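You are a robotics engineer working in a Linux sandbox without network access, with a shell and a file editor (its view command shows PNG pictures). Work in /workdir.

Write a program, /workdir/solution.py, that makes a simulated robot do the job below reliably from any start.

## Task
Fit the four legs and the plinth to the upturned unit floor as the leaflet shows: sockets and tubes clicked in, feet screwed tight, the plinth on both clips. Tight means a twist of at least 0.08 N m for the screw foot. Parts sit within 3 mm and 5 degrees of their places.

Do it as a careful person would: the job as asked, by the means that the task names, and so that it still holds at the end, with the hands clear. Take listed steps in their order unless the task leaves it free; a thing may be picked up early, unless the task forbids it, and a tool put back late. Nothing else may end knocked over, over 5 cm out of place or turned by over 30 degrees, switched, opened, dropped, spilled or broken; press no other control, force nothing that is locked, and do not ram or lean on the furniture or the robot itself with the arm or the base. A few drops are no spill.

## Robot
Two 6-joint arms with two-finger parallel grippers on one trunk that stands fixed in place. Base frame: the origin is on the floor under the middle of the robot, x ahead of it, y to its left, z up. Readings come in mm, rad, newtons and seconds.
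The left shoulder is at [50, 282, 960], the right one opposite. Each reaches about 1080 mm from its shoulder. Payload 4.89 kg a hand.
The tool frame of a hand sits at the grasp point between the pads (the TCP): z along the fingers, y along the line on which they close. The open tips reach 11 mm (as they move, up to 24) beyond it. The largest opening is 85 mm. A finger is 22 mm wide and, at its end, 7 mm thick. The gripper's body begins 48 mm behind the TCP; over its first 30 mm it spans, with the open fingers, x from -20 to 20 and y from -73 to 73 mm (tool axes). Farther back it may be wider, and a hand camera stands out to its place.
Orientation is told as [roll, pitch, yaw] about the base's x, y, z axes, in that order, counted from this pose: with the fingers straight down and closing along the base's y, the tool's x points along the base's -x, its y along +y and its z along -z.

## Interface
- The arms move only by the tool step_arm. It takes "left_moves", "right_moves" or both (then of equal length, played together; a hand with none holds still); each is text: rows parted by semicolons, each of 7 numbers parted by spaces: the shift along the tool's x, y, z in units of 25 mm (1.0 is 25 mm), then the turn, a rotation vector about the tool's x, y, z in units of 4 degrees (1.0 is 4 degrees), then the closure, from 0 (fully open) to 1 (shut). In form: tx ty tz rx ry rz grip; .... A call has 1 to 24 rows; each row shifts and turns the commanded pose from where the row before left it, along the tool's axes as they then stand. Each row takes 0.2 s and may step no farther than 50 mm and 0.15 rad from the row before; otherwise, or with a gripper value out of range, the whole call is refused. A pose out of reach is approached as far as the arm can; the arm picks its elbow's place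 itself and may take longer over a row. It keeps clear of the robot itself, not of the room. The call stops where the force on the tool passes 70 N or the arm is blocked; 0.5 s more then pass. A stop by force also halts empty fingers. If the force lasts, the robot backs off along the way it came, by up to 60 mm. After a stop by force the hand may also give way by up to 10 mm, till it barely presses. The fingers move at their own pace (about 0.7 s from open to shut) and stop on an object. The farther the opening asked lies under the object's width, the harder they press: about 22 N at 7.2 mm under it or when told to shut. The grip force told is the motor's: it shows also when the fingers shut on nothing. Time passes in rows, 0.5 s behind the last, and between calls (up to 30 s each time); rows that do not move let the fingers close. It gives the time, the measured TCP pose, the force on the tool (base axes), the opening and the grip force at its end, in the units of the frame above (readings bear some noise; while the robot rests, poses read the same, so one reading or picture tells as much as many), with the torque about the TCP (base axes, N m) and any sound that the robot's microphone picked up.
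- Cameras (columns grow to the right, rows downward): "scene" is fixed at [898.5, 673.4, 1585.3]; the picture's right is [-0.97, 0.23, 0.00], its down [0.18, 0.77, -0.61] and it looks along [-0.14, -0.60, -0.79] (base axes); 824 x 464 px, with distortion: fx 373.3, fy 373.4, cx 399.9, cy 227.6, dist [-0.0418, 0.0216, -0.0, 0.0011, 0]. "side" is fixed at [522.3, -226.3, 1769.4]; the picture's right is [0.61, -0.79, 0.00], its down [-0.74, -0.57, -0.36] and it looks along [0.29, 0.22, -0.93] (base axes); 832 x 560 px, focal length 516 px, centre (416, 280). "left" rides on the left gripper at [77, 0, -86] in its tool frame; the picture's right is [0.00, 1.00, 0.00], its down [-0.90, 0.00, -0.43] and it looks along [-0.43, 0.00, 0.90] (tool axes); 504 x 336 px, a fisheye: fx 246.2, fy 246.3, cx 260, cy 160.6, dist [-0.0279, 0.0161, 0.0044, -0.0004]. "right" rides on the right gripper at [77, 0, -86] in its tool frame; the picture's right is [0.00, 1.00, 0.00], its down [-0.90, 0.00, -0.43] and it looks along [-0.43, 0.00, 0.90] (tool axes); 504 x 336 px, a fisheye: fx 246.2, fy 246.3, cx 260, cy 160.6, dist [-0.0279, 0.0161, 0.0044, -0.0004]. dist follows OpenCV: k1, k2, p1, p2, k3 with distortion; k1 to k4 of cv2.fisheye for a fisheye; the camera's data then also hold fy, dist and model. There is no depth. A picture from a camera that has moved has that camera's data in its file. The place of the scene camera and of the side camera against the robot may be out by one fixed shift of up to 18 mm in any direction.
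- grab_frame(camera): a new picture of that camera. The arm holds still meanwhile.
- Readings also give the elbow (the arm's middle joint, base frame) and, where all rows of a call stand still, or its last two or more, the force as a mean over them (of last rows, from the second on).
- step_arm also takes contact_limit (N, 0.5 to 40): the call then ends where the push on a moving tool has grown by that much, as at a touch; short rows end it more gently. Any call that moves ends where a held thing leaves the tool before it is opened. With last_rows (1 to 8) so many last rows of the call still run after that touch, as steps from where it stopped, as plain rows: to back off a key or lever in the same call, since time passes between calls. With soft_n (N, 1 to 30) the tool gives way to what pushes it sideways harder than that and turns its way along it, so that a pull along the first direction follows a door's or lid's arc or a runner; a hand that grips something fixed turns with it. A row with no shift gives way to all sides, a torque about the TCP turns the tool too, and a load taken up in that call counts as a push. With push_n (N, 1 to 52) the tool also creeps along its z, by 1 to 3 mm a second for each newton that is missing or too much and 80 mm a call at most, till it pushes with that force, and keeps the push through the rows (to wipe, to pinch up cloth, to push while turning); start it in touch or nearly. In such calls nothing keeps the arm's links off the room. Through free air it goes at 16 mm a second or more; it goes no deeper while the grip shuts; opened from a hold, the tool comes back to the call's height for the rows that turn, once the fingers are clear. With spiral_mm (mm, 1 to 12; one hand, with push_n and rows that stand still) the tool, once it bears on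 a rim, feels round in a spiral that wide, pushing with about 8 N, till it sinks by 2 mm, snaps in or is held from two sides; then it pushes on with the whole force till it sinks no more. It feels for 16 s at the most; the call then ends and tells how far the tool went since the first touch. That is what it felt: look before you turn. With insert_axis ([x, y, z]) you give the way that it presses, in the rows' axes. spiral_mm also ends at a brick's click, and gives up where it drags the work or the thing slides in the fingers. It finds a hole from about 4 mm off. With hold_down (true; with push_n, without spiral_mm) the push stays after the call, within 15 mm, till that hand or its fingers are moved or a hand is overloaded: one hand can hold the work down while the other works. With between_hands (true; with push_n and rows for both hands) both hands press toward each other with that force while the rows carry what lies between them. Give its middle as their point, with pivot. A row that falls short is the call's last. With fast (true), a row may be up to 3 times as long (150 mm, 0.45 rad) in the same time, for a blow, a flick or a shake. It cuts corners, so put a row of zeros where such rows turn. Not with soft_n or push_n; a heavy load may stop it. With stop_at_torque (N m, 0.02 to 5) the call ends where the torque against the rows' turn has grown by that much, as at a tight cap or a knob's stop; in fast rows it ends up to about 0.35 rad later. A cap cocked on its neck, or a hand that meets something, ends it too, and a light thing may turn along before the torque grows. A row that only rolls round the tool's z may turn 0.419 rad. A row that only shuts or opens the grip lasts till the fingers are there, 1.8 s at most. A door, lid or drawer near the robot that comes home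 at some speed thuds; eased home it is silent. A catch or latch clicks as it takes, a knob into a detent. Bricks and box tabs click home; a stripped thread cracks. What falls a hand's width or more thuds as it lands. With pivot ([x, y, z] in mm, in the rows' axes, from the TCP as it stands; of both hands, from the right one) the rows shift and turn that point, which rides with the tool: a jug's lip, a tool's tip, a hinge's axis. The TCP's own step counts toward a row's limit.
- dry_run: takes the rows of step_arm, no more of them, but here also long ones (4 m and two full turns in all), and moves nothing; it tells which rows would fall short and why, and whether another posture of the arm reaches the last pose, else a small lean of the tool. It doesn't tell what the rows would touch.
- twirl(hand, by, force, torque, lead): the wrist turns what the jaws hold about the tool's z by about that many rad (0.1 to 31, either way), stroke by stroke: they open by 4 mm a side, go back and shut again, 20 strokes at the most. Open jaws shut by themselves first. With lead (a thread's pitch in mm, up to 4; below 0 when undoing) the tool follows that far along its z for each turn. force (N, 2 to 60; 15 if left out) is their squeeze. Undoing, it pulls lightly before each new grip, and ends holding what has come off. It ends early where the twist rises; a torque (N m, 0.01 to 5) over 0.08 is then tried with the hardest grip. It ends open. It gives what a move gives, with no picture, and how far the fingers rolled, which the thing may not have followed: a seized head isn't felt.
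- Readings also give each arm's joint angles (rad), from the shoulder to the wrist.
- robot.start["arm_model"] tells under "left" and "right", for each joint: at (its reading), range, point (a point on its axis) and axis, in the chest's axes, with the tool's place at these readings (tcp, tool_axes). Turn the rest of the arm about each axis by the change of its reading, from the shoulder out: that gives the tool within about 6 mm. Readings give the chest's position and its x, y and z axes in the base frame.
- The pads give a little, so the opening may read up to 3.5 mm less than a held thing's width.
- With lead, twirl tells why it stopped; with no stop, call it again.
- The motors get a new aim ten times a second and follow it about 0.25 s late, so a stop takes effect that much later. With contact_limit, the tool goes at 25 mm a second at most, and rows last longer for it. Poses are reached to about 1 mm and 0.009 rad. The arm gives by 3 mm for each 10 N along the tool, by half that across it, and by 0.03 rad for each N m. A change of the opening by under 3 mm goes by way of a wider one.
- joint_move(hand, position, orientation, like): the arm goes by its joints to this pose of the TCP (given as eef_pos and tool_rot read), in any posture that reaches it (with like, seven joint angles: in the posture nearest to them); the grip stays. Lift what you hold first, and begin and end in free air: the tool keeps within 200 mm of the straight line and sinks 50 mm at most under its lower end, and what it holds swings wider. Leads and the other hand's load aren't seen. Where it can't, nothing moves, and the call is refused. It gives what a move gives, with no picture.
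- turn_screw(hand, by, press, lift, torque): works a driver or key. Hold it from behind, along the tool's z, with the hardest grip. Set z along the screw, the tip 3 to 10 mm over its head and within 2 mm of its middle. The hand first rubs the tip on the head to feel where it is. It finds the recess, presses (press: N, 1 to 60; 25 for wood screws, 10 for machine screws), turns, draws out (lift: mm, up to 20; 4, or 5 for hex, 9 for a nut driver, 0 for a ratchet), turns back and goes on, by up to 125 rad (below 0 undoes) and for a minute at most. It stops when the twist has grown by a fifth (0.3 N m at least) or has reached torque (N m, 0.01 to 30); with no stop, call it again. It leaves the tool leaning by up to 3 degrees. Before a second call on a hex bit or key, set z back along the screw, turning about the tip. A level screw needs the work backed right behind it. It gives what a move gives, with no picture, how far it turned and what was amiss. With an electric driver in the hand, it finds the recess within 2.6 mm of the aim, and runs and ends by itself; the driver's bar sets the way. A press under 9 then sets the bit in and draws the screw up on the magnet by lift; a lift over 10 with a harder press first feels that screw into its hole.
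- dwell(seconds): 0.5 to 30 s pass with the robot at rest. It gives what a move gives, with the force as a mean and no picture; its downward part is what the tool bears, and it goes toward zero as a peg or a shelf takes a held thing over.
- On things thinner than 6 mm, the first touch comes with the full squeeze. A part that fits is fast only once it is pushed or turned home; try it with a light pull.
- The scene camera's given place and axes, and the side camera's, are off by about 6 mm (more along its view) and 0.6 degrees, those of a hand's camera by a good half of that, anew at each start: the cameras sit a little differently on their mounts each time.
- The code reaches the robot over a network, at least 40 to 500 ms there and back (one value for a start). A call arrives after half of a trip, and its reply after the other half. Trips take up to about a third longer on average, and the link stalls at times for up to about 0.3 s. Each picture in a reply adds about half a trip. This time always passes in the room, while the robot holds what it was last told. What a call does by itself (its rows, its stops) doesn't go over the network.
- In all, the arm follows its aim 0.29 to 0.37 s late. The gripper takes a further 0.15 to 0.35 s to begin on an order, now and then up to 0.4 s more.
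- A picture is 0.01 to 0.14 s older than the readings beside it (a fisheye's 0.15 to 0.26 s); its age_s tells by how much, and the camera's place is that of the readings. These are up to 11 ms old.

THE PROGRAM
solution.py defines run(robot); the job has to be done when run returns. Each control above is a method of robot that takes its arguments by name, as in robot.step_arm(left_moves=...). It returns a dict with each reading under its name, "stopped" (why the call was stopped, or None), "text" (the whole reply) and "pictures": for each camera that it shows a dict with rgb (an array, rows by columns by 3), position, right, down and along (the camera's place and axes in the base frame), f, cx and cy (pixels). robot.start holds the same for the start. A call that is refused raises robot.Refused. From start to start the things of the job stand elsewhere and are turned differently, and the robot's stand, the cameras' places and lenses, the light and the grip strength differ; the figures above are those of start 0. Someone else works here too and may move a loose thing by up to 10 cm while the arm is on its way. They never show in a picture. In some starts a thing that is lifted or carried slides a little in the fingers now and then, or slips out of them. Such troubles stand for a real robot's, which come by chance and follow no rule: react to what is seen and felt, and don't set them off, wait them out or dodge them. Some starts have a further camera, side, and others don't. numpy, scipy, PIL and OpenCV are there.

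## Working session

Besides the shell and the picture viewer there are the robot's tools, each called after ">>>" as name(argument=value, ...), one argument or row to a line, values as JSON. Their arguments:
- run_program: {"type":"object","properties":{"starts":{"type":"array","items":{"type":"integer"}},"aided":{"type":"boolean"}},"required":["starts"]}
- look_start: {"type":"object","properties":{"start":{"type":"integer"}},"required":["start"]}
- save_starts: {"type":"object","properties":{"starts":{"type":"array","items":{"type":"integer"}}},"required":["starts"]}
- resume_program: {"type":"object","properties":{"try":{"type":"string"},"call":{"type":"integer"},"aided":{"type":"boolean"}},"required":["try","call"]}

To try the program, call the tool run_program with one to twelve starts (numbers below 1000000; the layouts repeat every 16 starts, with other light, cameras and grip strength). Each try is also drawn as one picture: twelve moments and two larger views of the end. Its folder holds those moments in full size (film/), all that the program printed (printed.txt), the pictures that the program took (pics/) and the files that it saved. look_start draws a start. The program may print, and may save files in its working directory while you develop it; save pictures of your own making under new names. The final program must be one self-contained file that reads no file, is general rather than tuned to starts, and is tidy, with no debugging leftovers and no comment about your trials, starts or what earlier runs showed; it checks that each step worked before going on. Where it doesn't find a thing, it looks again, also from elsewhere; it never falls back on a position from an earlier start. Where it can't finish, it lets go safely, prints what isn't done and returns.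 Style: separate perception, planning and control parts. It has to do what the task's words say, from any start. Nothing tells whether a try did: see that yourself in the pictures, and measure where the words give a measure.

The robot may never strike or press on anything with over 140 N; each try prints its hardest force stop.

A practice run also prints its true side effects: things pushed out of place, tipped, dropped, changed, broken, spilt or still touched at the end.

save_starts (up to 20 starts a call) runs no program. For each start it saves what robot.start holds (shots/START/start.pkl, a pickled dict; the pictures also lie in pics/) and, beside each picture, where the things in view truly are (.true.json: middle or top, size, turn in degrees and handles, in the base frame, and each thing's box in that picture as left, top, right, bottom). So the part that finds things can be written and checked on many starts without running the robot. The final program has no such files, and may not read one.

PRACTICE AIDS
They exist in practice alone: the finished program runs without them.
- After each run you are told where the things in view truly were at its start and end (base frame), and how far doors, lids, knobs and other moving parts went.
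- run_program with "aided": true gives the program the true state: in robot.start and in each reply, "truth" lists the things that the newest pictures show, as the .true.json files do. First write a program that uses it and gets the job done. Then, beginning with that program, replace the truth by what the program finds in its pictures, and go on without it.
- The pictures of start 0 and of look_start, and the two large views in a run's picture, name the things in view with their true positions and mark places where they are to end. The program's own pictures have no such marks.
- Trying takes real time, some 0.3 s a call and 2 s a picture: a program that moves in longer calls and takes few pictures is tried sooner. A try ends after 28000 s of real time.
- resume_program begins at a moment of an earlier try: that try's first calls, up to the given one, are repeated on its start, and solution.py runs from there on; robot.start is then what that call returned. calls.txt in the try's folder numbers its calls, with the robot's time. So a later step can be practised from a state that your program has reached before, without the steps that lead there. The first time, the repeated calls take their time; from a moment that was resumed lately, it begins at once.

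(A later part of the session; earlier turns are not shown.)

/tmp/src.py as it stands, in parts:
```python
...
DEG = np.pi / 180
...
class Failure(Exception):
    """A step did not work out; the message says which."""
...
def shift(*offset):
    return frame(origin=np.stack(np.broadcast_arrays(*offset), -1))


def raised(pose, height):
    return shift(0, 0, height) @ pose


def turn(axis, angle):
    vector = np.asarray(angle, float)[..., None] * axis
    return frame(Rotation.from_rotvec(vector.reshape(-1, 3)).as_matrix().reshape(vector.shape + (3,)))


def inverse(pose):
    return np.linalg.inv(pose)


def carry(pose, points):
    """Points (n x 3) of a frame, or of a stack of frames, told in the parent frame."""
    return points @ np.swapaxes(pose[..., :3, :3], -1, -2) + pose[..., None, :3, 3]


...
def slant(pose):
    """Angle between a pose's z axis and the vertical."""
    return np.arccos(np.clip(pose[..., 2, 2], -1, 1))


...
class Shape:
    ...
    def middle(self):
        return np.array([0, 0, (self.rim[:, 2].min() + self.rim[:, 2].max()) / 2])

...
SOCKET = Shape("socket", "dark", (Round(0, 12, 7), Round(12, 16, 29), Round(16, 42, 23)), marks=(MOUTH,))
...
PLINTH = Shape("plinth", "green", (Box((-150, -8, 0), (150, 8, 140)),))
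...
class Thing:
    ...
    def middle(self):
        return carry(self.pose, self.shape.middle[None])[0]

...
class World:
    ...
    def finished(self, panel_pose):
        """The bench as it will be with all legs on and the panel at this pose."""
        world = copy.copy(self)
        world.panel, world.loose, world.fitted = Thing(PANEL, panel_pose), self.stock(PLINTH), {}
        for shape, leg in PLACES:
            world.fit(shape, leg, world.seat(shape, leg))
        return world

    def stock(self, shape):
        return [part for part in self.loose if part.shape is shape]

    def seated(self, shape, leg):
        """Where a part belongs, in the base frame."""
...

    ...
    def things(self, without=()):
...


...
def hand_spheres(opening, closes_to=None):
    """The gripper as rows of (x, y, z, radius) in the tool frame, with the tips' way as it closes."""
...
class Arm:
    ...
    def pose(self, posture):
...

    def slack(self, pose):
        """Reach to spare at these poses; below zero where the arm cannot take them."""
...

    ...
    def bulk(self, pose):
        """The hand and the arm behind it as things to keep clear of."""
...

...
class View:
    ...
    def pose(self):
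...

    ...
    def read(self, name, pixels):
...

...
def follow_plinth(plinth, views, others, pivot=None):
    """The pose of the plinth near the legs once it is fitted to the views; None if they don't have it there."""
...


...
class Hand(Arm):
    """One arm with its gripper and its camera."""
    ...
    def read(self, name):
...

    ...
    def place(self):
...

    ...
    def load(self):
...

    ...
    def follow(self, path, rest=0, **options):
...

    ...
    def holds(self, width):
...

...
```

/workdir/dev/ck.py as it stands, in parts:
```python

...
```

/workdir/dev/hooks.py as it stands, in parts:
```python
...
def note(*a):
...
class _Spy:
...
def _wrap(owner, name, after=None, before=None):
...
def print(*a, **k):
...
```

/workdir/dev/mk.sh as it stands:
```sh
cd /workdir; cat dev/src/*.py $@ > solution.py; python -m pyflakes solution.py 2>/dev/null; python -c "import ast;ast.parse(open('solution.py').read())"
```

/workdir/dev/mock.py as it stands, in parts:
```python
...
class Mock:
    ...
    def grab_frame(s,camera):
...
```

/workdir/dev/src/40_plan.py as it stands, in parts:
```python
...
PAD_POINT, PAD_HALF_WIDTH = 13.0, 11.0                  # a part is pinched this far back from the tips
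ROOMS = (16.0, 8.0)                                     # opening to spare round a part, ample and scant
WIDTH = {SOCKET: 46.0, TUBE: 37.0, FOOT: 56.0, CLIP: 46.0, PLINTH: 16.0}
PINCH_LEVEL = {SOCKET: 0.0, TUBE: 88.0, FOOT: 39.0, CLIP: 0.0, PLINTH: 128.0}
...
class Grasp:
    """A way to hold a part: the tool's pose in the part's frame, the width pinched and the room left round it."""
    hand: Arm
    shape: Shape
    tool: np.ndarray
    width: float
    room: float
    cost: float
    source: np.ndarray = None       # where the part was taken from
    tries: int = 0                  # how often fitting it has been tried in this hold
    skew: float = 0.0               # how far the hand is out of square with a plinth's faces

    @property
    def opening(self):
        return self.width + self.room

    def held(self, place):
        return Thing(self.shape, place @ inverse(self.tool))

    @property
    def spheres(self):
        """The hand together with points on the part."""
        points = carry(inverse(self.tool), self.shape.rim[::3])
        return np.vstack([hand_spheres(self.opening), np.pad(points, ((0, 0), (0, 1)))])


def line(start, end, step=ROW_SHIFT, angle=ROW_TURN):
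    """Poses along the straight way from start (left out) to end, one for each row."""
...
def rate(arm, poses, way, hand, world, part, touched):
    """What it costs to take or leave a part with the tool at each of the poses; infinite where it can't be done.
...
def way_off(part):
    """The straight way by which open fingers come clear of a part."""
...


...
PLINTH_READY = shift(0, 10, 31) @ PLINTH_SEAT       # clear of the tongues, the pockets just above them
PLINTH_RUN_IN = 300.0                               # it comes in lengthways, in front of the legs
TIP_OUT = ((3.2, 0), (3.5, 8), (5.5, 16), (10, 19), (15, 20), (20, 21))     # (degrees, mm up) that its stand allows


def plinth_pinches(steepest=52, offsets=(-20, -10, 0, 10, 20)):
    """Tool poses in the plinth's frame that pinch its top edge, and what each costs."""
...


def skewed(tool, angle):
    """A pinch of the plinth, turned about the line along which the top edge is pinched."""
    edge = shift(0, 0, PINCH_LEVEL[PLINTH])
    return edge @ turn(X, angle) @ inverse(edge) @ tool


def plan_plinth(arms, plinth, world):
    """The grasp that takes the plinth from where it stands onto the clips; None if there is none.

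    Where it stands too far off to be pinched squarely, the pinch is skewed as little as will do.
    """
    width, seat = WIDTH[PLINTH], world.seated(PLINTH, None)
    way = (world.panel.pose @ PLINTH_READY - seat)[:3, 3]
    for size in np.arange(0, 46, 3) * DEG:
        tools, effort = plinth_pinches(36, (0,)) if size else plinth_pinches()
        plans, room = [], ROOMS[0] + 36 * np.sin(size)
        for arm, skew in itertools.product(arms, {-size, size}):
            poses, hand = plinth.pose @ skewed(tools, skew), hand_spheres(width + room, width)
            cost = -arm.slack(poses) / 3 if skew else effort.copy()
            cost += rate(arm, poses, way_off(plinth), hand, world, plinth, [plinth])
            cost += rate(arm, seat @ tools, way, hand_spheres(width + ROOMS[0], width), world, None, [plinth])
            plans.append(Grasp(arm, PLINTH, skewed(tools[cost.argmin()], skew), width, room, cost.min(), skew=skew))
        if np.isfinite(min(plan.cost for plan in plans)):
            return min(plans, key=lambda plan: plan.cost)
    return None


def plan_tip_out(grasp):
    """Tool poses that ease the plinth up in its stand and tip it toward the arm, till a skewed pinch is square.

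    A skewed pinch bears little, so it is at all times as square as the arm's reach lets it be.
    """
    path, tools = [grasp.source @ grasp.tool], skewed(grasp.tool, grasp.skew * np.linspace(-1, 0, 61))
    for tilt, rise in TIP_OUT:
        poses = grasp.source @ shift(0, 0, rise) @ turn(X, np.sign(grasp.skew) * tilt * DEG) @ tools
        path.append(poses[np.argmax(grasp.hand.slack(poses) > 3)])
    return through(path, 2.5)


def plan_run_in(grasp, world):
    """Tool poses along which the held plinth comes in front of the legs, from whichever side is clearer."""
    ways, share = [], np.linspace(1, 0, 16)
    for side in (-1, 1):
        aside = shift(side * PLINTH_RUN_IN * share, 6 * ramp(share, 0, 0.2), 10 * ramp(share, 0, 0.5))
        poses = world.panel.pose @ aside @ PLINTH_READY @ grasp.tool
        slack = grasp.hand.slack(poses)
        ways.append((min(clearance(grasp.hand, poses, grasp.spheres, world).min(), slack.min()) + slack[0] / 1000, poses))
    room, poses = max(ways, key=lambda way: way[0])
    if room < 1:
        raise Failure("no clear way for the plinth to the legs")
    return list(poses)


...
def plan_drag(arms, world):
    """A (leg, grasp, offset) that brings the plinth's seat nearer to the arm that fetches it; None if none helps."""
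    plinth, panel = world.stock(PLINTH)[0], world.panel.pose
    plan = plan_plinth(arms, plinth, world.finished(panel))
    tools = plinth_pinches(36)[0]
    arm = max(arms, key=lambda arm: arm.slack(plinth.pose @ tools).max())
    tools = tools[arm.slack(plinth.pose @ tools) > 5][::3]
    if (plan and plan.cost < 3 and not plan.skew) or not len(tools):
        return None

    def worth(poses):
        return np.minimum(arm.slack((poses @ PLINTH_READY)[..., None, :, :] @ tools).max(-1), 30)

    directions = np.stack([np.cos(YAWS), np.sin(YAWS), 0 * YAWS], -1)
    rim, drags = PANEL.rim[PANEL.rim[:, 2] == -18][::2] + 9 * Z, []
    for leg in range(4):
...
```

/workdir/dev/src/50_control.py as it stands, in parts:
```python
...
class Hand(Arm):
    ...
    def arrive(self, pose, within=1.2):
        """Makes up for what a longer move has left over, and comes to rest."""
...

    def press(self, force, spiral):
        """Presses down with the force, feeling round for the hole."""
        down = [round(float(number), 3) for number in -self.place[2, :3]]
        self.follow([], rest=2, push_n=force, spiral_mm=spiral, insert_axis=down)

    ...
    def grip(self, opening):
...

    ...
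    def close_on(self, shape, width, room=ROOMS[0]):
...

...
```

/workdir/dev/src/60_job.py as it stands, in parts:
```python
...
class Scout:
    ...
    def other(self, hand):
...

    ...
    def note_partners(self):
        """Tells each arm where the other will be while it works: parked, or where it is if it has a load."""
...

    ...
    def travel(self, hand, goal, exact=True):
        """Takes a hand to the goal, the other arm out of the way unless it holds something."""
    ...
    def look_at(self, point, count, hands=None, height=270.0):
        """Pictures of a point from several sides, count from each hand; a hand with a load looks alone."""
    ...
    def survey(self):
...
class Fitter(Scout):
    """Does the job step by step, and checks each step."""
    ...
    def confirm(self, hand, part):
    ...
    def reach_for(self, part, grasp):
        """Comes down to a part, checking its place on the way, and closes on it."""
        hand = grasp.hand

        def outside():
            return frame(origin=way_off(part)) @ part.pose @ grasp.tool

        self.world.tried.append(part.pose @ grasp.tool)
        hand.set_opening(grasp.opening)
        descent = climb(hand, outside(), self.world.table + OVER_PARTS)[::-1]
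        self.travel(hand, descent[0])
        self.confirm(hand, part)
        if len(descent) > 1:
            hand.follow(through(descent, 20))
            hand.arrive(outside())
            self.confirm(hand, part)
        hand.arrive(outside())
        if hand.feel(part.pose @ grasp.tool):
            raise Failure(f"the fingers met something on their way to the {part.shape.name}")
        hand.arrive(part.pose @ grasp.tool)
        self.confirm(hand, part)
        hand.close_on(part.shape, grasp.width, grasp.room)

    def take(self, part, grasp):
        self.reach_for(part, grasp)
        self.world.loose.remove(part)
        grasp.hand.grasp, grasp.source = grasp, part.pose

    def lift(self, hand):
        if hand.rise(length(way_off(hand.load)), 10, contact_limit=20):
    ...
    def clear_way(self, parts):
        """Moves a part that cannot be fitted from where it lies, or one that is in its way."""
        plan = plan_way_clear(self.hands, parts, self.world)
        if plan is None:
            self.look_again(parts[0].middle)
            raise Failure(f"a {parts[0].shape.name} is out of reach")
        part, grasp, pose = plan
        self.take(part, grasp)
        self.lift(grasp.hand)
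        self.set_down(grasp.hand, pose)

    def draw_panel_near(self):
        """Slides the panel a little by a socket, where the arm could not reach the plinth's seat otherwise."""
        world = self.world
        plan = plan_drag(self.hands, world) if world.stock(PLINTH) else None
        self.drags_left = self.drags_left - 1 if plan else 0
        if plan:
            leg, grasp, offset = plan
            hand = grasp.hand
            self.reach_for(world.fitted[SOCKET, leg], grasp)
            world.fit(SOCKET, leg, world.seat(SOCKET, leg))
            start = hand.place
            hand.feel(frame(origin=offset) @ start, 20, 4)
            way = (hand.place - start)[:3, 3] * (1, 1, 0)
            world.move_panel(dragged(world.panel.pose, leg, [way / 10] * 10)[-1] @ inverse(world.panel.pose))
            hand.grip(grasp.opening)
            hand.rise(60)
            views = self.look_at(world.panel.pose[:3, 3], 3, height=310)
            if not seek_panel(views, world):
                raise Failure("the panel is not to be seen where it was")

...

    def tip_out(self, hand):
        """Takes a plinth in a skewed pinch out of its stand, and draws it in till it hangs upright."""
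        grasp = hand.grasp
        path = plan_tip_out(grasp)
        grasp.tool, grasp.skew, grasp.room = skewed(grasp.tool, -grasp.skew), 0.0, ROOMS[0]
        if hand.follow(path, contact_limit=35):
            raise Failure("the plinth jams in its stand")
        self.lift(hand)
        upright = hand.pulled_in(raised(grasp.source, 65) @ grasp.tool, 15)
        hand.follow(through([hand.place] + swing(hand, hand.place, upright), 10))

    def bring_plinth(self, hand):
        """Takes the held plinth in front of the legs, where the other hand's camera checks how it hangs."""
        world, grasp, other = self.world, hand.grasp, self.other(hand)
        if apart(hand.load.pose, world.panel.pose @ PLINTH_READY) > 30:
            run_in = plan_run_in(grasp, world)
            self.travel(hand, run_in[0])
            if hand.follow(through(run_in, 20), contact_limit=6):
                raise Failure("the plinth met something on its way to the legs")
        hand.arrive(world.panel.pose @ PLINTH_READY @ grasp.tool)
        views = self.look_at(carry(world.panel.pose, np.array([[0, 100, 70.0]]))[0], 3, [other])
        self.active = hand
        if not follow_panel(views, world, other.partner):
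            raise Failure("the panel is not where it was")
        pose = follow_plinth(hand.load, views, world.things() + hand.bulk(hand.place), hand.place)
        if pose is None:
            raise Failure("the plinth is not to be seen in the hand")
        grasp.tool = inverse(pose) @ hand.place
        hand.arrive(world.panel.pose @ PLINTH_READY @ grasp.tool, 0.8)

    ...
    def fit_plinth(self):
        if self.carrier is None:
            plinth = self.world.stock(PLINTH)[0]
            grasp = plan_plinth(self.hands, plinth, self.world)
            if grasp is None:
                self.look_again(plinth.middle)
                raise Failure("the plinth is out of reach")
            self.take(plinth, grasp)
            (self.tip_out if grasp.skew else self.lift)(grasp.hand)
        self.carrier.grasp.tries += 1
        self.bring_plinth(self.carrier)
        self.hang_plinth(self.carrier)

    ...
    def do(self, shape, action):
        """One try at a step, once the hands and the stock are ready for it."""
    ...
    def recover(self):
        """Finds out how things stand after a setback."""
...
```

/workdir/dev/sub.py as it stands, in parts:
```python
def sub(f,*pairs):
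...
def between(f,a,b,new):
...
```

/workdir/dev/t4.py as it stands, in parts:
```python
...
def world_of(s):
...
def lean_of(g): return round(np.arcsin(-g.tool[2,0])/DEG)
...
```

```bash
cd /workdir; cat runs/025_start9/log.txt
```

```text
[0 t0] (7.1466071528196835, 3.141592653589793, 24)
[8 t15] == depth 6 tilt 4 skew 31.0 ([1052.0, -90.0, 796.0], -90.0, 0) [1047.8  -94.2  869.5] 25.6 34.8 [-5.9  1.2  1.3] [ 0.02  0.63 -0.14]
[10 t18]  tipped 24.0 [1040.95  -94.46  868.52] ([1049.0, -90.0, 796.0], -90.0, 2) [1041.8  -94.2  870.6] 24.0 34.4 [-3.9  1.4  6. ] [ 0.09  0.45 -0.22]
[12 t21]   rise 8 ([1048.0, -90.0, 796.0], -90.0, 3) [1040.4  -94.3  871.4] 23.4 35.0 [-4.1  1.8 -1.5] [ 0.15  0.63 -0.31]
[14 t25]   rise 14 ([1048.0, -91.0, 802.0], -90.0, 3) [1040.5  -95.7  878.5] 22.9 34.8 [-3.9  0.  -6.4] [ 0.11  0.72 -0.4 ]
[18 t33]   ! None | None | REACH
[26 t44] == depth 12 tilt 4 skew 31.5 ([1053.0, -91.0, 796.0], -90.0, 2) [1048.7  -94.5  874.9] 23.5 34.8 [-4.5 -0.1  0.7] [ 0.1   0.48 -0.23]
[28 t48]  tipped 24.0 [1040.53  -94.46  874.5 ] ([1050.0, -91.0, 796.0], -90.0, 2) [1042.1  -94.6  876.8] 21.2 34.8 [-1.  -0.5  3. ] [ 0.15  0.31 -0.28]
[30 t51]   rise 8 ([1048.0, -91.0, 796.0], -90.0, 3) [1038.9  -94.6  877.3] 21.0 35.4 [-2.9 -0.6 -4.1] [ 0.16  0.49 -0.28]
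[32 t55]   rise 14 ([1049.0, -91.0, 806.0], -90.0, 2) [1040.9  -94.9  888. ] 21.0 35.0 [-2.4  0.4 -4.7] [ 0.07  0.53 -0.33]
[44 t75] == depth 6 tilt 5 skew 31.0 ([1052.0, -93.0, 796.0], -90.0, 0) [1046.9  -94.9  869.2] 25.5 34.8 [-5.3 -0.5  1.4] [ 0.06  0.63 -0.14]
[46 t78]  tipped 22.0 [1038.77  -94.46  868.42] ([1048.0, -93.0, 796.0], -90.0, 3) [1040.8  -94.5  871.5] 23.3 34.9 [-3.4 -3.2  5.3] [ 0.02  0.45 -0.26]
[48 t81]   rise 8 ([1047.0, -93.0, 796.0], -90.0, 4) [1038.3  -94.6  871.9] 22.3 35.4 [-4.5 -1.6 -1.3] [ 0.01  0.58 -0.22]
[50 t85]   rise 14 ([1046.0, -92.0, 802.0], -90.0, 4) [1037.5  -93.6  878.6] 22.3 35.1 [-4.  -0.2 -6.6] [ 0.15  0.71 -0.32]
[62 t105] == depth 0 tilt 4.5 skew 31.0 ([1051.0, -93.0, 796.0], -90.0, 1) [1046.8  -95.2  863.8] 28.4 34.8 [-5.8 -0.3  2.3] [-0.01  0.8  -0.15]
[64 t108]  tipped 23.0 [1040.33  -94.46  862.49] ([1047.0, -93.0, 796.0], -90.0, 4) [1040.9  -95.   865.4] 26.0 34.5 [-5.3 -2.8  5.9] [ 0.16  0.67 -0.06]
[66 t111]   rise 8 ([1047.0, -93.0, 796.0], -90.0, 4) [1040.3  -95.2  866.1] 25.3 35.3 [-5.2 -3.3 -0.2] [ 0.14  0.75 -0.25]
[68 t115]   rise 14 ([1046.0, -91.0, 800.0], -90.0, 5) [1038.8  -92.9  870.5] 24.8 34.6 [-5.3  0.  -7.7] [ 0.03  0.99 -0.26]
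[72 t122]   ! None | None | REACH
[80 t134] == depth 12 tilt 5 skew 31.5 ([1053.0, -93.0, 796.0], -90.0, 1) [1048.  -94.  875.] 23.1 34.9 [-4.8  0.5  0.2] [ 0.08  0.53 -0.21]
[82 t137]  tipped 22.0 [1038.25  -94.46  874.39] ([1048.0, -93.0, 796.0], -90.0, 3) [1039.3  -94.4  877.3] 21.0 34.7 [-1.8 -0.1  5.1] [ 0.2   0.24 -0.27]
[84 t140]   rise 8 ([1047.0, -93.0, 796.0], -90.0, 4) [1037.5  -94.6  877.9] 20.5 34.4 [-2.1  2.  -2.5] [ 0.18  0.38 -0.3 ]
[86 t145]   rise 14 ([1048.0, -94.0, 804.0], -90.0, 3) [1038.4  -96.1  886.6] 19.8 35.1 [-4.  -0.4 -4.5] [ 0.13  0.51 -0.37]
```

```bash
cd /workdir; cat dev/sub.py; cat > /tmp/e.py <<'E'
exec(open('/workdir/dev/sub.py').read())
sub('40_plan.py','''TIP_OUT = ((3.2, 0), (3.5, 8), (5.5, 16), (10, 19), (15, 20), (20, 21))     # (degrees, mm up) that its stand allows
''','''SHALLOW = 10.0                                      # a skewed pinch is this much nearer to the top edge
TIP_OUT = ((4, 0), (4, 10), (9, 12), (14, 14.5), (18, 17), (20, 24))     # (degrees, mm up) that its stand allows
''','''    edge = shift(0, 0, PINCH_LEVEL[PLINTH])
''','''    edge = shift(0, 0, PINCH_LEVEL[PLINTH] + SHALLOW)
''','''        tools, effort = plinth_pinches(36, (0,)) if size else plinth_pinches()
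''','''        tools, effort = plinth_pinches(28, (0,)) if size else plinth_pinches()
        tools = raised(tools, SHALLOW if size else 0)
''')
between('40_plan.py','def plan_tip_out','def plan_run_in','''def plan_tip_out(plinth, grasp):
    """Tool poses that ease the plinth up in its stand and tip it toward the arm, till a skewed pinch is square.

    A skewed pinch bears little, so it is at all times as square as the arm's reach lets it be.
    """
    stations, tools = [], skewed(grasp.tool, grasp.skew * np.linspace(-1, 0, 61))
    for tilt, rise in TIP_OUT:
        poses = raised(plinth.pose, rise) @ turn(X, np.sign(grasp.skew) * tilt * DEG) @ tools
        stations.append(poses[np.argmax(grasp.hand.slack(poses) > 2)])
    return stations


''')
between('60_job.py','    def tip_out','    def bring_plinth','''    def tip_out(self, plinth, grasp):
        """Works a plinth in a skewed pinch out of its stand, tipping it on only once it has come up far enough."""
        hand = grasp.hand
        for station in plan_tip_out(plinth, grasp):
            for _ in range(4):
                hand.follow(line(hand.place, station, 1.2, 0.02), rest=2)
                if hand.place[2, 3] > station[2, 3] - 1.5:
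                    break
            if hand.place[2, 3] < station[2, 3] - 3 or not hand.holds(grasp.width):
                raise Failure("the plinth does not come up in its stand")
        grasp.tool, grasp.skew, grasp.room = skewed(grasp.tool, -grasp.skew), 0.0, ROOMS[0]

''')
sub('60_job.py','''        self.reach_for(part, grasp)
        self.world.loose.remove(part)
''','''        self.reach_for(part, grasp)
        if grasp.skew:
            self.tip_out(part, grasp)
        self.world.loose.remove(part)
''','''            (self.tip_out if grasp.skew else self.lift)(grasp.hand)
''','''            self.lift(grasp.hand)
''')
E
python /tmp/e.py; cat > dev/x4.py <<'E'

def run(robot):
  try:
    robot=_Spy(robot); f=Fitter(robot); f.survey(); f.note_partners(); w=f.world
    def T(tag):
        t=[t for t in robot.grab_frame(camera='scene')['truth'] if t['name'][-6:]=='plinth']; h=f.active
        note(tag,[(q['centre'],q['yaw'],q['tilt']) for q in t],h.place[:3,3].round(1),h.opening,h.read('grip_force'),h.read('wrist_force'),h.read('moment'), h.grasp and (carry(h.load.pose,np.array([[0,-4,70.]])).round(),round(slant(h.load.pose)/DEG)))
    p=w.stock(PLINTH)[0]; g=plan_plinth(f.hands,p,w); h=g.hand
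    note([s[:3,3].round(1) for s in plan_tip_out(p,g)], g.skew/DEG)
    _wrap(Fitter,'reach_for',lambda *a: (T('taken'),_wrap(Hand,'follow',lambda o,*a,**k: T(f'follow {o}'))))
    f.take(p,g); f.lift(h); Hand.follow=_hf
    f.travel(h,raised(p.pose,110)@shift(0,-200,0)@g.tool); T('carried')
    o=f.other(h); views=f.look_at(h.load.middle,3,[o]); pose=follow_plinth(h.load,views,w.things()+h.bulk(h.place),h.place); note(inverse(h.load.pose)@pose)
  except Exception: note(_tb.format_exc())
_hf=Hand.follow
E
cat > /tmp/a.py <<'E'
exec(open('/workdir/dev/t4.py').read().split("if __name__")[0])
np.set_printoptions(precision=1,suppress=True,linewidth=200)
w,arms=world_of(9); pl=w.stock(PLINTH)[0]; w=w.finished(w.panel.pose)
g=plan_plinth(arms,pl,w); print(g.skew/DEG, lean_of(g), g.hand.slack(pl.pose@g.tool))
for s in plan_tip_out(pl,g): print(s[:3,3], np.arcsin(s[2,1])/DEG, g.hand.slack(s))
E
bash dev/mk.sh; python /tmp/a.py; bash dev/mk.sh dev/ck.py dev/hooks.py dev/x4.py
```

```text
def sub(f,*pairs):
    f='/workdir/dev/src/'+f; s=open(f).read()
    for a,b in zip(pairs[::2],pairs[1::2]):
        assert a in s,(f,a)
        s=s.replace(a,b)
    open(f,'w').write(s)
def between(f,a,b,new):
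    f='/workdir/dev/src/'+f; s=open(f).read(); i=s.index(a); j=s.index(b,i+1) if b else len(s)
    open(f,'w').write(s[:i]+new+s[j:])
36.0 -19 14.025540009571728
[1040.8  -95.1  871.3] 27.999999999999993 2.872011945282111
[1040.8  -95.1  881.3] 27.999999999999993 2.1151632187857103
[1029.4  -95.1  882.2] 24.599999999999998 3.4939309003539165
[1018.2  -95.1  882.6] 20.6 2.0433721012486785
[1009.4  -95.1  882.6] 18.0 2.189275880126047
[1004.5  -95.1  887.9] 19.999999999999993 12.816661946751992
```

>>> run_program(
  starts=[9,41],
  aided=true,
)

```text
start 9: the program ran to its end; ended at 141 s after 72 calls; force stops 0; side effects: ul plinth is still touched; picture: runs/026_start9/film.png
truly, at the start (base frame, mm): unit floor panel middle [645.0, -73.0, 731.0], turned -5.0 degrees; plinth clip middle [855.0, 23.0, 735.0], turned 3.0 degrees; plinth clip middle [992.0, -92.0, 735.0], turned -79.0 degrees; sage plinth middle [1051.0, -90.0, 796.0], turned -90.0 degrees; leg socket middle [310.0, -15.0, 741.0], turned 177.0 degrees; leg socket middle [404.0, -263.0, 741.0], turned 11.0 degrees; leg socket middle [334.0, 90.0, 741.0], turned 177.0 degrees; leg socket middle [429.0, 85.0, 741.0], turned 0.0 degrees; leg tube middle [420.0, -36.0, 782.0], turned -10.0 degrees; leg tube middle [269.0, 173.0, 782.0], turned 19.0 degrees; leg tube middle [218.0, -232.0, 782.0], turned 15.0 degrees; leg tube middle [410.0, 155.0, 782.0], turned 25.0 degrees; screw foot middle [870.0, -227.0, 741.0], turned 121.0 degrees; screw foot middle [970.0, -205.0, 741.0], turned -52.0 degrees; screw foot middle [854.0, -141.0, 741.0], turned -5.0 degrees; screw foot middle [867.0, -60.0, 741.0], turned -14.0 degrees
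truly, at the end (base frame, mm): unit floor panel middle [645.0, -73.0, 731.0], turned -5.0 degrees; plinth clip middle [855.0, 23.0, 735.0], turned 3.0 degrees; plinth clip middle [992.0, -92.0, 735.0], turned -79.0 degrees; sage plinth middle [852.0, -90.0, 894.0], turned -90.0 degrees; leg socket middle [310.0, -15.0, 741.0], turned 177.0 degrees; leg socket middle [404.0, -263.0, 741.0], turned 11.0 degrees; leg socket middle [334.0, 90.0, 741.0], turned 177.0 degrees; leg socket middle [429.0, 85.0, 741.0], turned 0.0 degrees; leg tube middle [420.0, -36.0, 782.0], turned -10.0 degrees; leg tube middle [269.0, 173.0, 782.0], turned 19.0 degrees; leg tube middle [218.0, -232.0, 782.0], turned 15.0 degrees; leg tube middle [410.0, 155.0, 782.0], turned 25.0 degrees; screw foot middle [870.0, -227.0, 741.0], turned 121.0 degrees; screw foot middle [970.0, -205.0, 741.0], turned -52.0 degrees; screw foot middle [854.0, -141.0, 741.0], turned -5.0 degrees; screw foot middle [867.0, -60.0, 741.0], turned -14.0 degrees

start 41: the program ran to its end; ended at 98 s after 53 calls; force stops 0; side effects: ul plinth is still touched; picture: runs/026_start41/film.png
truly, at the start (base frame, mm): unit floor panel middle [645.0, -73.0, 731.0], turned -5.0 degrees; plinth clip middle [855.0, 23.0, 735.0], turned 3.0 degrees; plinth clip middle [992.0, -92.0, 735.0], turned -79.0 degrees; sage plinth middle [1051.0, -90.0, 796.0], turned -90.0 degrees; leg socket middle [310.0, -15.0, 741.0], turned 177.0 degrees; leg socket middle [404.0, -263.0, 741.0], turned 11.0 degrees; leg socket middle [334.0, 90.0, 741.0], turned 177.0 degrees; leg socket middle [429.0, 85.0, 741.0], turned 0.0 degrees; leg tube middle [420.0, -36.0, 782.0], turned -10.0 degrees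; leg tube middle [269.0, 173.0, 782.0], turned 19.0 degrees; leg tube middle [218.0, -232.0, 782.0], turned 15.0 degrees; leg tube middle [410.0, 155.0, 782.0], turned 25.0 degrees; screw foot middle [870.0, -227.0, 741.0], turned 121.0 degrees; screw foot middle [970.0, -205.0, 741.0], turned -52.0 degrees; screw foot middle [854.0, -141.0, 741.0], turned -5.0 degrees; screw foot middle [867.0, -60.0, 741.0], turned -14.0 degrees
truly, at the end (base frame, mm): unit floor panel middle [645.0, -73.0, 731.0], turned -5.0 degrees; plinth clip middle [855.0, 23.0, 735.0], turned 3.0 degrees; plinth clip middle [992.0, -92.0, 735.0], turned -79.0 degrees; sage plinth middle [1055.0, -89.0, 797.0], turned -90.0 degrees; leg socket middle [310.0, -15.0, 741.0], turned 177.0 degrees; leg socket middle [404.0, -263.0, 741.0], turned 11.0 degrees; leg socket middle [334.0, 90.0, 741.0], turned 177.0 degrees; leg socket middle [429.0, 85.0, 741.0], turned 0.0 degrees; leg tube middle [420.0, -36.0, 782.0], turned -10.0 degrees; leg tube middle [269.0, 173.0, 782.0], turned 19.0 degrees; leg tube middle [218.0, -232.0, 782.0], turned 15.0 degrees; leg tube middle [410.0, 155.0, 782.0], turned 25.0 degrees; screw foot middle [870.0, -227.0, 741.0], turned 121.0 degrees; screw foot middle [970.0, -205.0, 741.0], turned -52.0 degrees; screw foot middle [854.0, -141.0, 741.0], turned -5.0 degrees; screw foot middle [867.0, -60.0, 741.0], turned -14.0 degrees
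```

```bash
cd /workdir; cat runs/026_start9/log.txt runs/026_start41/log.txt | cut -c1-260
```

```text
[38 t74] survey panel [644. -74. 730.] err[-0.8 -1.1 -0.6] T0/0 dyaw0.4 15 []
[38 t74] [array([1040.9,  -95.4,  871.3]), array([1040.8,  -95.4,  881.2]), array([1029.5,  -95.4,  882.2]), array([1018.3,  -95.5,  882.5]), array([1009.4,  -95.5,  882.5]), array([1004.6,  -95.5,  887.8])] 36.0
[38 t74] PICK plinth [1055.  -91.  795.] T0 right lean -19 cost -2.8 open 53.160269082529034
[41 t93]   see True plinth [1051.  -91.  794.] err[-0.1 -0.7 -1.6] T0/0 dyaw-0.0
[45 t99]   see True plinth [1051.  -91.  794.] err[-0.1 -0.9 -1.8] T0/0 dyaw0.0
[47 t101] taken [([1053.0, -90.0, 796.0], -90.0, 1)] [1047.2  -95.1  871.3] 25.9 34.3 [-6.2  0.3  1.2] [ 0.15  0.57 -0.27] None
[49 t104] follow False [([1050.0, -90.0, 796.0], -90.0, 1)] [1042.7  -95.2  874.6] 22.4 34.9 [-1.2  0.5  6.8] [ 0.13  0.34 -0.42] None
[51 t107] follow False [([1049.0, -90.0, 796.0], -90.0, 2)] [1040.7  -95.2  875.7] 21.3 34.7 [-2.  -0.7 -0.3] [ 0.26  0.42 -0.33] None
[53 t110] follow False [([1048.0, -90.0, 796.0], -90.0, 3)] [1039.3  -95.4  876.5] 21.1 35.0 [-3.8  1.1 -6. ] [ 0.21  0.63 -0.51] None
[55 t112] follow False [([1048.0, -90.0, 800.0], -90.0, 2)] [1040.4  -95.8  880.6] 21.1 35.1 [-3.6 -0.1 -5.9] [ 0.08  0.58 -0.47] None
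[57 t116] follow False [([1043.0, -89.0, 802.0], -90.0, 7)] [1030.1  -94.9  883.9] 19.6 34.9 [-3.3  1.8 -4.2] [ 0.12  0.4  -0.37] None
[59 t120] follow False [([1039.0, -90.0, 802.0], -90.0, 11)] [1023.2  -95.2  884.7] 17.6 35.3 [21.6  4.9 -1.2] [ 0.24 -0.1  -0.43] None
[61 t124] follow False [([1034.0, -90.0, 802.0], -90.0, 15)] [1014.5  -95.5  885.3] 16.4 35.3 [44.1  8.   2.2] [ 0.25 -0.56 -0.52] None
[63 t128] follow False [([1029.0, -90.0, 802.0], -90.0, 20)] [1003.2  -96.   885.1] 15.9 35.4 [32.8  5.6  1.3] [ 0.22 -0.68 -0.3 ] None
[65 t130] follow False [([1027.0, -90.0, 803.0], -90.0, 22)] [999.1 -95.9 885.3] 15.9 35.0 [14.1  0.3 -3.7] [ 0.11 -0.49 -0.06] None
[67 t133] follow False [([1028.0, -90.0, 804.0], -90.0, 21)] [1000.7  -95.8  886.7] 15.9 34.7 [ 1.6 -1.7 -2.1] [-0.11 -0.05  0.08] None
[69 t136] follow False [([1025.0, -90.0, 847.0], -90.0, 19)] [999.9 -95.  931.6] 15.9 34.6 [ 0.8  0.  -5.2] [-0.06  0.13  0.03] (array([[1021.,  -91.,  856.]]), 19)
[72 t140] carried [([852.0, -90.0, 894.0], -90.0, 1)] [855.6 -95.1 982.7] 15.9 34.6 [ 0.4  0.1 -4.9] [ 0.   -0.01  0.  ] (array([[851., -91., 905.]]), 0)
[72 t140] Traceback (most recent call last):
  File "solution.py", line 2418, in run
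    o=f.other(h); views=f.look_at(h.load.middle,3,[o]); pose=follow_plinth(h.load,views,w.things()+h.bulk(h.place),h.place); note(inverse(h.load.pose)@pose)
                        ~~~~~~~~~^^^^^^^^^^^^^^^^^^^^^
  File "solution.py", line 1769, in look_at
    raise Failure("no camera can be brought to see the place")
<run_path>.Failure: no camera can be brought to see the place

[37 t64] survey panel [644. -73. 730.] err[-1.1 -0.2 -1.1] T0/0 dyaw0.4 15 []
[37 t64] [array([1041. ,  -94.3,  871.1]), array([1040.9,  -94.3,  881. ]), array([1029.6,  -94.3,  882. ]), array([1018.3,  -94.3,  882.3]), array([1009.5,  -94.3,  882.3]), array([1004.7,  -94.3,  887.7])] 36.0
[37 t64] PICK plinth [1055.  -90.  795.] T0 right lean -19 cost -2.7 open 53.160269082529034
[40 t82]   see True plinth [1052.  -90.  794.] err[ 0.8  0.3 -1.9] T0/0 dyaw-0.1
[44 t87]   see True plinth [1052.  -90.  794.] err[ 1.1  0.4 -2.2] T0/0 dyaw-0.2
[46 t89] taken [([1053.0, -90.0, 796.0], -90.0, 1)] [1047.3  -94.4  871. ] 26.4 44.2 [-6.4  0.2  0.5] [ 0.1   0.86 -0.25] None
[48 t91] follow False [([1050.0, -90.0, 796.0], -90.0, 1)] [1042.6  -94.4  874.1] 22.7 44.2 [-2.7  1.1  8.1] [ 0.3   0.46 -0.29] None
[50 t94] follow False [([1049.0, -90.0, 796.0], -90.0, 2)] [1040.8  -94.4  874.6] 22.0 43.6 [-4.2 -0.6 -1.5] [ 0.35  0.65 -0.48] None
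[52 t96] follow False [([1049.0, -89.0, 797.0], -90.0, 2)] [1041.8  -93.8  875.8] 22.0 43.8 [-5.1 -0.9 -6.6] [ 0.14  0.85 -0.55] None
[53 t98]   ! stopped in row 6 (right hand): the held thing left the tool; the commanded pose is now the | None 
[53 t98] Traceback (most recent call last):
  File "solution.py", line 2416, in run
    f.take(p,g); f.lift(h); Hand.follow=_hf
    ~~~~~~^^^^^
  File "solution.py", line 1908, in take
    self.tip_out(part, grasp)
    ~~~~~~~~~~~~^^^^^^^^^^^^^
  File "solution.py", line 2126, in tip_out
    hand.follow(line(hand.place, station, 1.2, 0.02), rest=2)
    ~~~~~~~~~~~^^^^^^^^^^^^^^^^^^^^^^^^^^^^^^^^^^^^^^^^^^^^^^
  File "solution.py", line 2342, in g
    out = f(*a, **k)
  File "solution.py", line 1655, in follow
    stopped = self.link.play({self: path}, rest, **options)
  File "solution.py", line 1614, in play
    raise Failure("the part slipped out of the fingers")
<run_path>.Failure: the part slipped out of the fingers
```

```bash
cd /workdir; tail -4 runs/026_start41/calls.txt | cut -c1-900; ls runs/026_start41/film runs/026_start41/pics | tail -30; tail -2 runs/024_start9/calls.txt | cut -c1-700
```

```text
50 93.8 s grab_frame
51 96.1 s step_arm
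52 96.2 s grab_frame
53 98.3 s step_arm
022_right.json
022_right.png
024_left.json
024_left.png
025_right.json
025_right.png
031_left.json
031_left.png
034_left.json
034_left.png
036_left.json
036_left.png
042_right.json
042_right.png
045_right.json
045_right.png
047_right.json
047_right.png
051_right.json
051_right.png
056_right.json
056_right.png
058_scene.json
058_scene.png
060_scene.json
060_scene.png
062_scene.json
062_scene.png
064_scene.json
064_scene.png
31 51.8 s grab_frame
32 55.1 s step_arm
```

View /workdir/runs/026_start41/film.png

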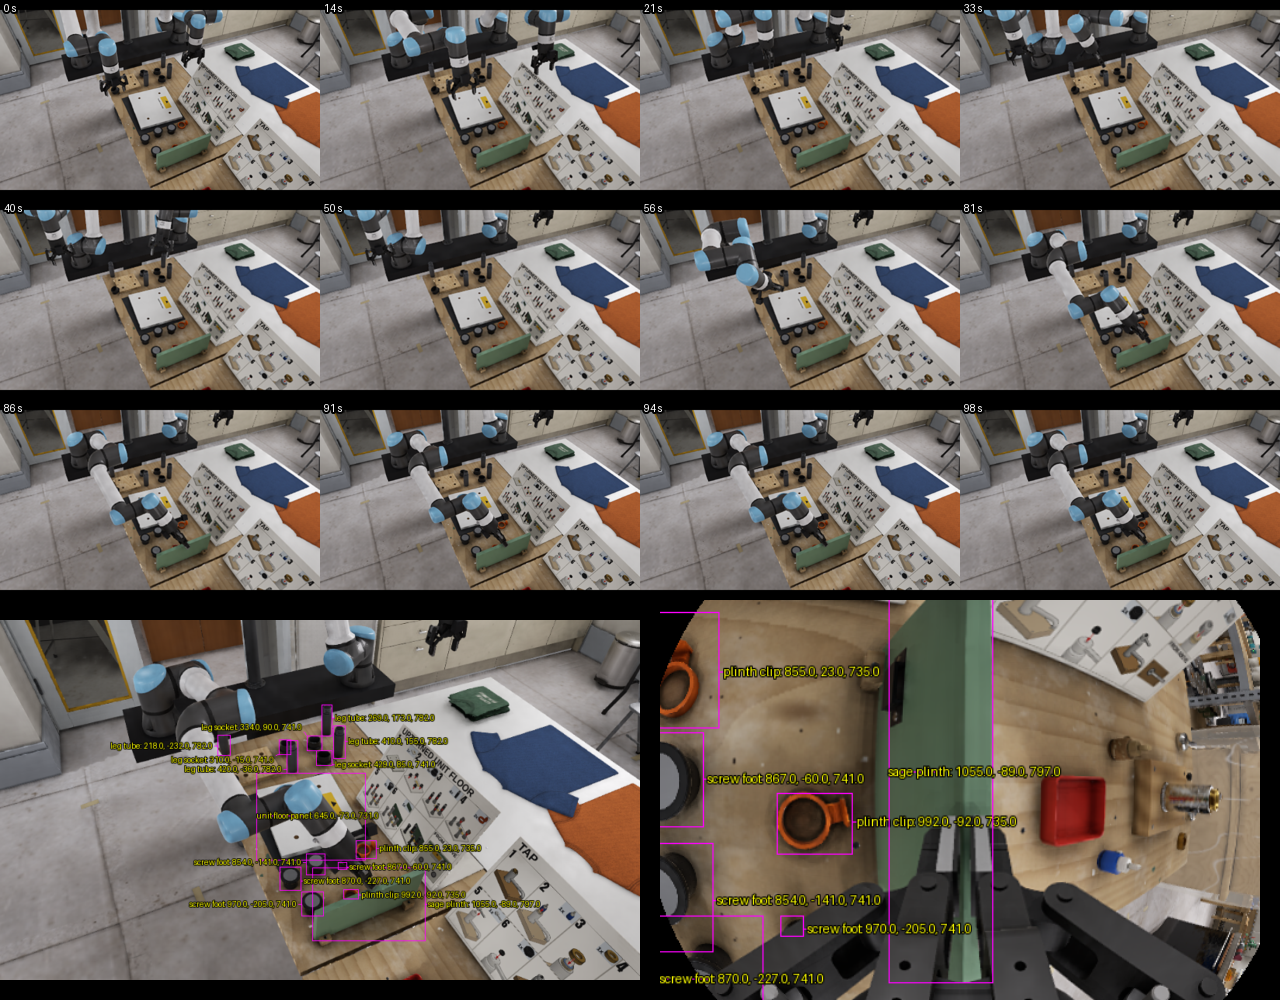

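```bash
cd /workdir; cat > /tmp/e.py <<'E'
exec(open('/workdir/dev/sub.py').read())
sub('40_plan.py','''SHALLOW = 10.0                                      # a skewed pinch is this much nearer to the top edge
TIP_OUT = ((4, 0), (4, 10), (9, 12), (14, 14.5), (18, 17), (20, 24))     # (degrees, mm up) that its stand allows
''','''SKEWED_DEPTH = 15.0                                 # how far the fingers of a skewed pinch reach past its top edge
TIP_OUT = ((5, 0), (5, 12), (9, 15), (14, 19), (16, 26))        # (degrees, mm up) that its stand allows
''','''    skew: float = 0.0               # how far the hand is out of square with a plinth's faces
''','''    square: np.ndarray = None       # for a skewed pinch of the plinth, the tool's pose once that has come square
''')
between('40_plan.py','def skewed','def plan_run_in','''def skewed(tool, angle):
    """A square pinch of the plinth, turned so that one pad lies on the top edge and the other's tip on the face."""
    side, half = np.sign(angle), WIDTH[PLINTH] / 2
    edge = shift(0, side * half, 2 * PLINTH.middle[2])
    spread = (half + (SKEWED_DEPTH + 3) / 2 * abs(np.sin(angle))) / np.cos(angle) - half
    return edge @ turn(X, angle) @ shift(0, -side * spread, 0) @ inverse(edge) @ tool


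def plan_plinth(arms, plinth, world):
    """The grasp that takes the plinth from where it stands onto the clips; None if there is none.

    Where it stands too far off to be pinched squarely, the pinch is skewed as little as will do.
    """
    width, seat = WIDTH[PLINTH], world.seated(PLINTH, None)
    way = (world.panel.pose @ PLINTH_READY - seat)[:3, 3]
    for size in np.arange(0, 46, 3) * DEG:
        tools, effort = plinth_pinches(28, (0,)) if size else plinth_pinches()
        if size:
            tools = raised(tools, 2 * PLINTH.middle[2] - PINCH_LEVEL[PLINTH] + PAD_POINT - SKEWED_DEPTH)
        plans, room = [], ROOMS[0] + 36 * np.sin(size)
        for arm, skew in itertools.product(arms, {-size, size}):
            turned, hand = skewed(tools, skew), hand_spheres(width + room, width)
            cost = -arm.slack(plinth.pose @ turned) / 3 if skew else effort.copy()
            cost += rate(arm, plinth.pose @ turned, way_off(plinth), hand, world, plinth, [plinth])
            cost += rate(arm, seat @ tools, way, hand_spheres(width + ROOMS[0], width), world, None, [plinth])
            square = tools[cost.argmin()] if skew else None
            plans.append(Grasp(arm, PLINTH, turned[cost.argmin()], width, room, cost.min(), square=square))
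        if np.isfinite(min(plan.cost for plan in plans)):
            return min(plans, key=lambda plan: plan.cost)
    return None


def plan_tip_out(plinth, grasp):
    """Tool poses that ease the plinth up in its stand and tip it toward the arm, till a skewed pinch is square.

    A skewed pinch bears little, so it is at all times as square as the arm's reach lets it be.
    """
    stations, side = [], np.sign(grasp.tool[1, 2])
    tools = skewed(grasp.square, side * np.arange(0, 46, 0.5) * DEG)
    for tilt, rise in TIP_OUT:
        poses = raised(plinth.pose, rise) @ turn(X, side * tilt * DEG) @ tools
        stations.append(poses[np.argmax(grasp.hand.slack(poses) > 2)])
    return stations


''')
sub('40_plan.py','plan.cost < 3 and not plan.skew','plan.cost < 3 and plan.square is None')
between('60_job.py','    def tip_out','    def bring_plinth','''    def tip_out(self, plinth, grasp):
        """Tips the plinth in its stand with loose fingers, closes a skewed pinch on it and works it out."""
        hand = grasp.hand
        tipped, *stations = plan_tip_out(plinth, grasp)
        hand.grip(grasp.width + ROOMS[0] + 4)
        hand.follow(line(hand.place, tipped, 3, 0.04))
        hand.arrive(tipped)
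        hand.close_on(PLINTH, grasp.width, grasp.room)
        least = hand.opening - 2.5
        for station in stations:
            hand.hoist(station)
            if hand.opening < least:
                raise Failure("the plinth slides in the fingers")
            least = grasp.width - 4
        grasp.tool, grasp.square, grasp.room = raised(grasp.square, 3), None, ROOMS[0]

''')
sub('60_job.py','''        self.reach_for(part, grasp)
        if grasp.skew:
            self.tip_out(part, grasp)
''','''        self.reach_for(part, grasp)
        if grasp.square is None:
            grasp.hand.close_on(part.shape, grasp.width, grasp.room)
        else:
            self.tip_out(part, grasp)
''','''        self.confirm(hand, part)
        hand.close_on(part.shape, grasp.width, grasp.room)
''','''        self.confirm(hand, part)
''','"""Comes down to a part, checking its place on the way, and closes on it."""','"""Brings the open fingers down round a part, checking its place on the way."""',
'''            self.reach_for(world.fitted[SOCKET, leg], grasp)
''','''            self.reach_for(world.fitted[SOCKET, leg], grasp)
            hand.close_on(SOCKET, grasp.width, grasp.room)
''')
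sub('50_control.py','''    def press(self''','''    def hoist(self, pose):
        """Creeps up to a pose near the end of the reach, where the arm gives much under a load."""
        for _ in range(4):
            self.follow(line(self.place, pose, 2, 0.03))
            if self.place[2, 3] > pose[2, 3] - 1.5:
                return
        raise Failure(f"the {self.name} hand is held down")

    def press(self''')
E
python /tmp/e.py; cat > dev/x4.py <<'E'

def run(robot):
  try:
    robot=_Spy(robot); f=Fitter(robot); f.survey(); f.note_partners(); w=f.world
    def T(tag,look=True):
        t=[t for t in robot.grab_frame(camera='scene')['truth'] if t['name'][-6:]=='plinth'] if look else []; h=f.active
        note(tag,[(q['centre'],q['yaw'],q['tilt']) for q in t],h.place[:3,3].round(1),round(np.arcsin(h.place[2,1])/DEG,1),h.opening,h.read('grip_force'),h.read('wrist_force'),h.read('moment'), h.grasp and (carry(h.load.pose,np.array([[0,-4,70.]])).round(),round(slant(h.load.pose)/DEG)))
    _wrap(Fitter,'tip_out',before=lambda *a: _wrap(Hand,'follow',lambda o,*a,**k: T(f'follow {o}',_S['calls']%2==0)))
    for _ in range(4):
      try:
        p=w.stock(PLINTH)[0]; g=plan_plinth(f.hands,p,w); h=g.hand
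        note([s[:3,3].round(1) for s in plan_tip_out(p,g)], np.arcsin(g.tool[2,1])/DEG)
        f.take(p,g); f.lift(h); Hand.follow=_hf; break
      except Failure as e:
        T(str(e)); Hand.follow=_hf; f.recover()
    f.travel(h,raised(p.pose,110)@shift(0,-200,0)@g.tool); T('carried')
  except Exception: note(_tb.format_exc())
_hf=Hand.follow
E
sed -i 's/g.skew\/DEG/np.arcsin(g.tool[2,1])\/DEG/' /tmp/a.py
bash dev/mk.sh; python /tmp/a.py; bash dev/mk.sh dev/ck.py dev/hooks.py dev/x4.py
```

```text
33.00000000000001 -20 10.935264721090334
[1036.4  -95.1  866.7] 26.500000000000004 3.3265579230817366
[1036.4  -95.1  878.7] 26.500000000000004 2.3988919407129288
[1028.1  -95.1  882.3] 24.0 2.942064174870211
[1017.6  -95.1  885.8] 21.0 3.5578523181044375
[1013.4  -95.1  892.2] 20.000000000000004 3.698220391644213
```

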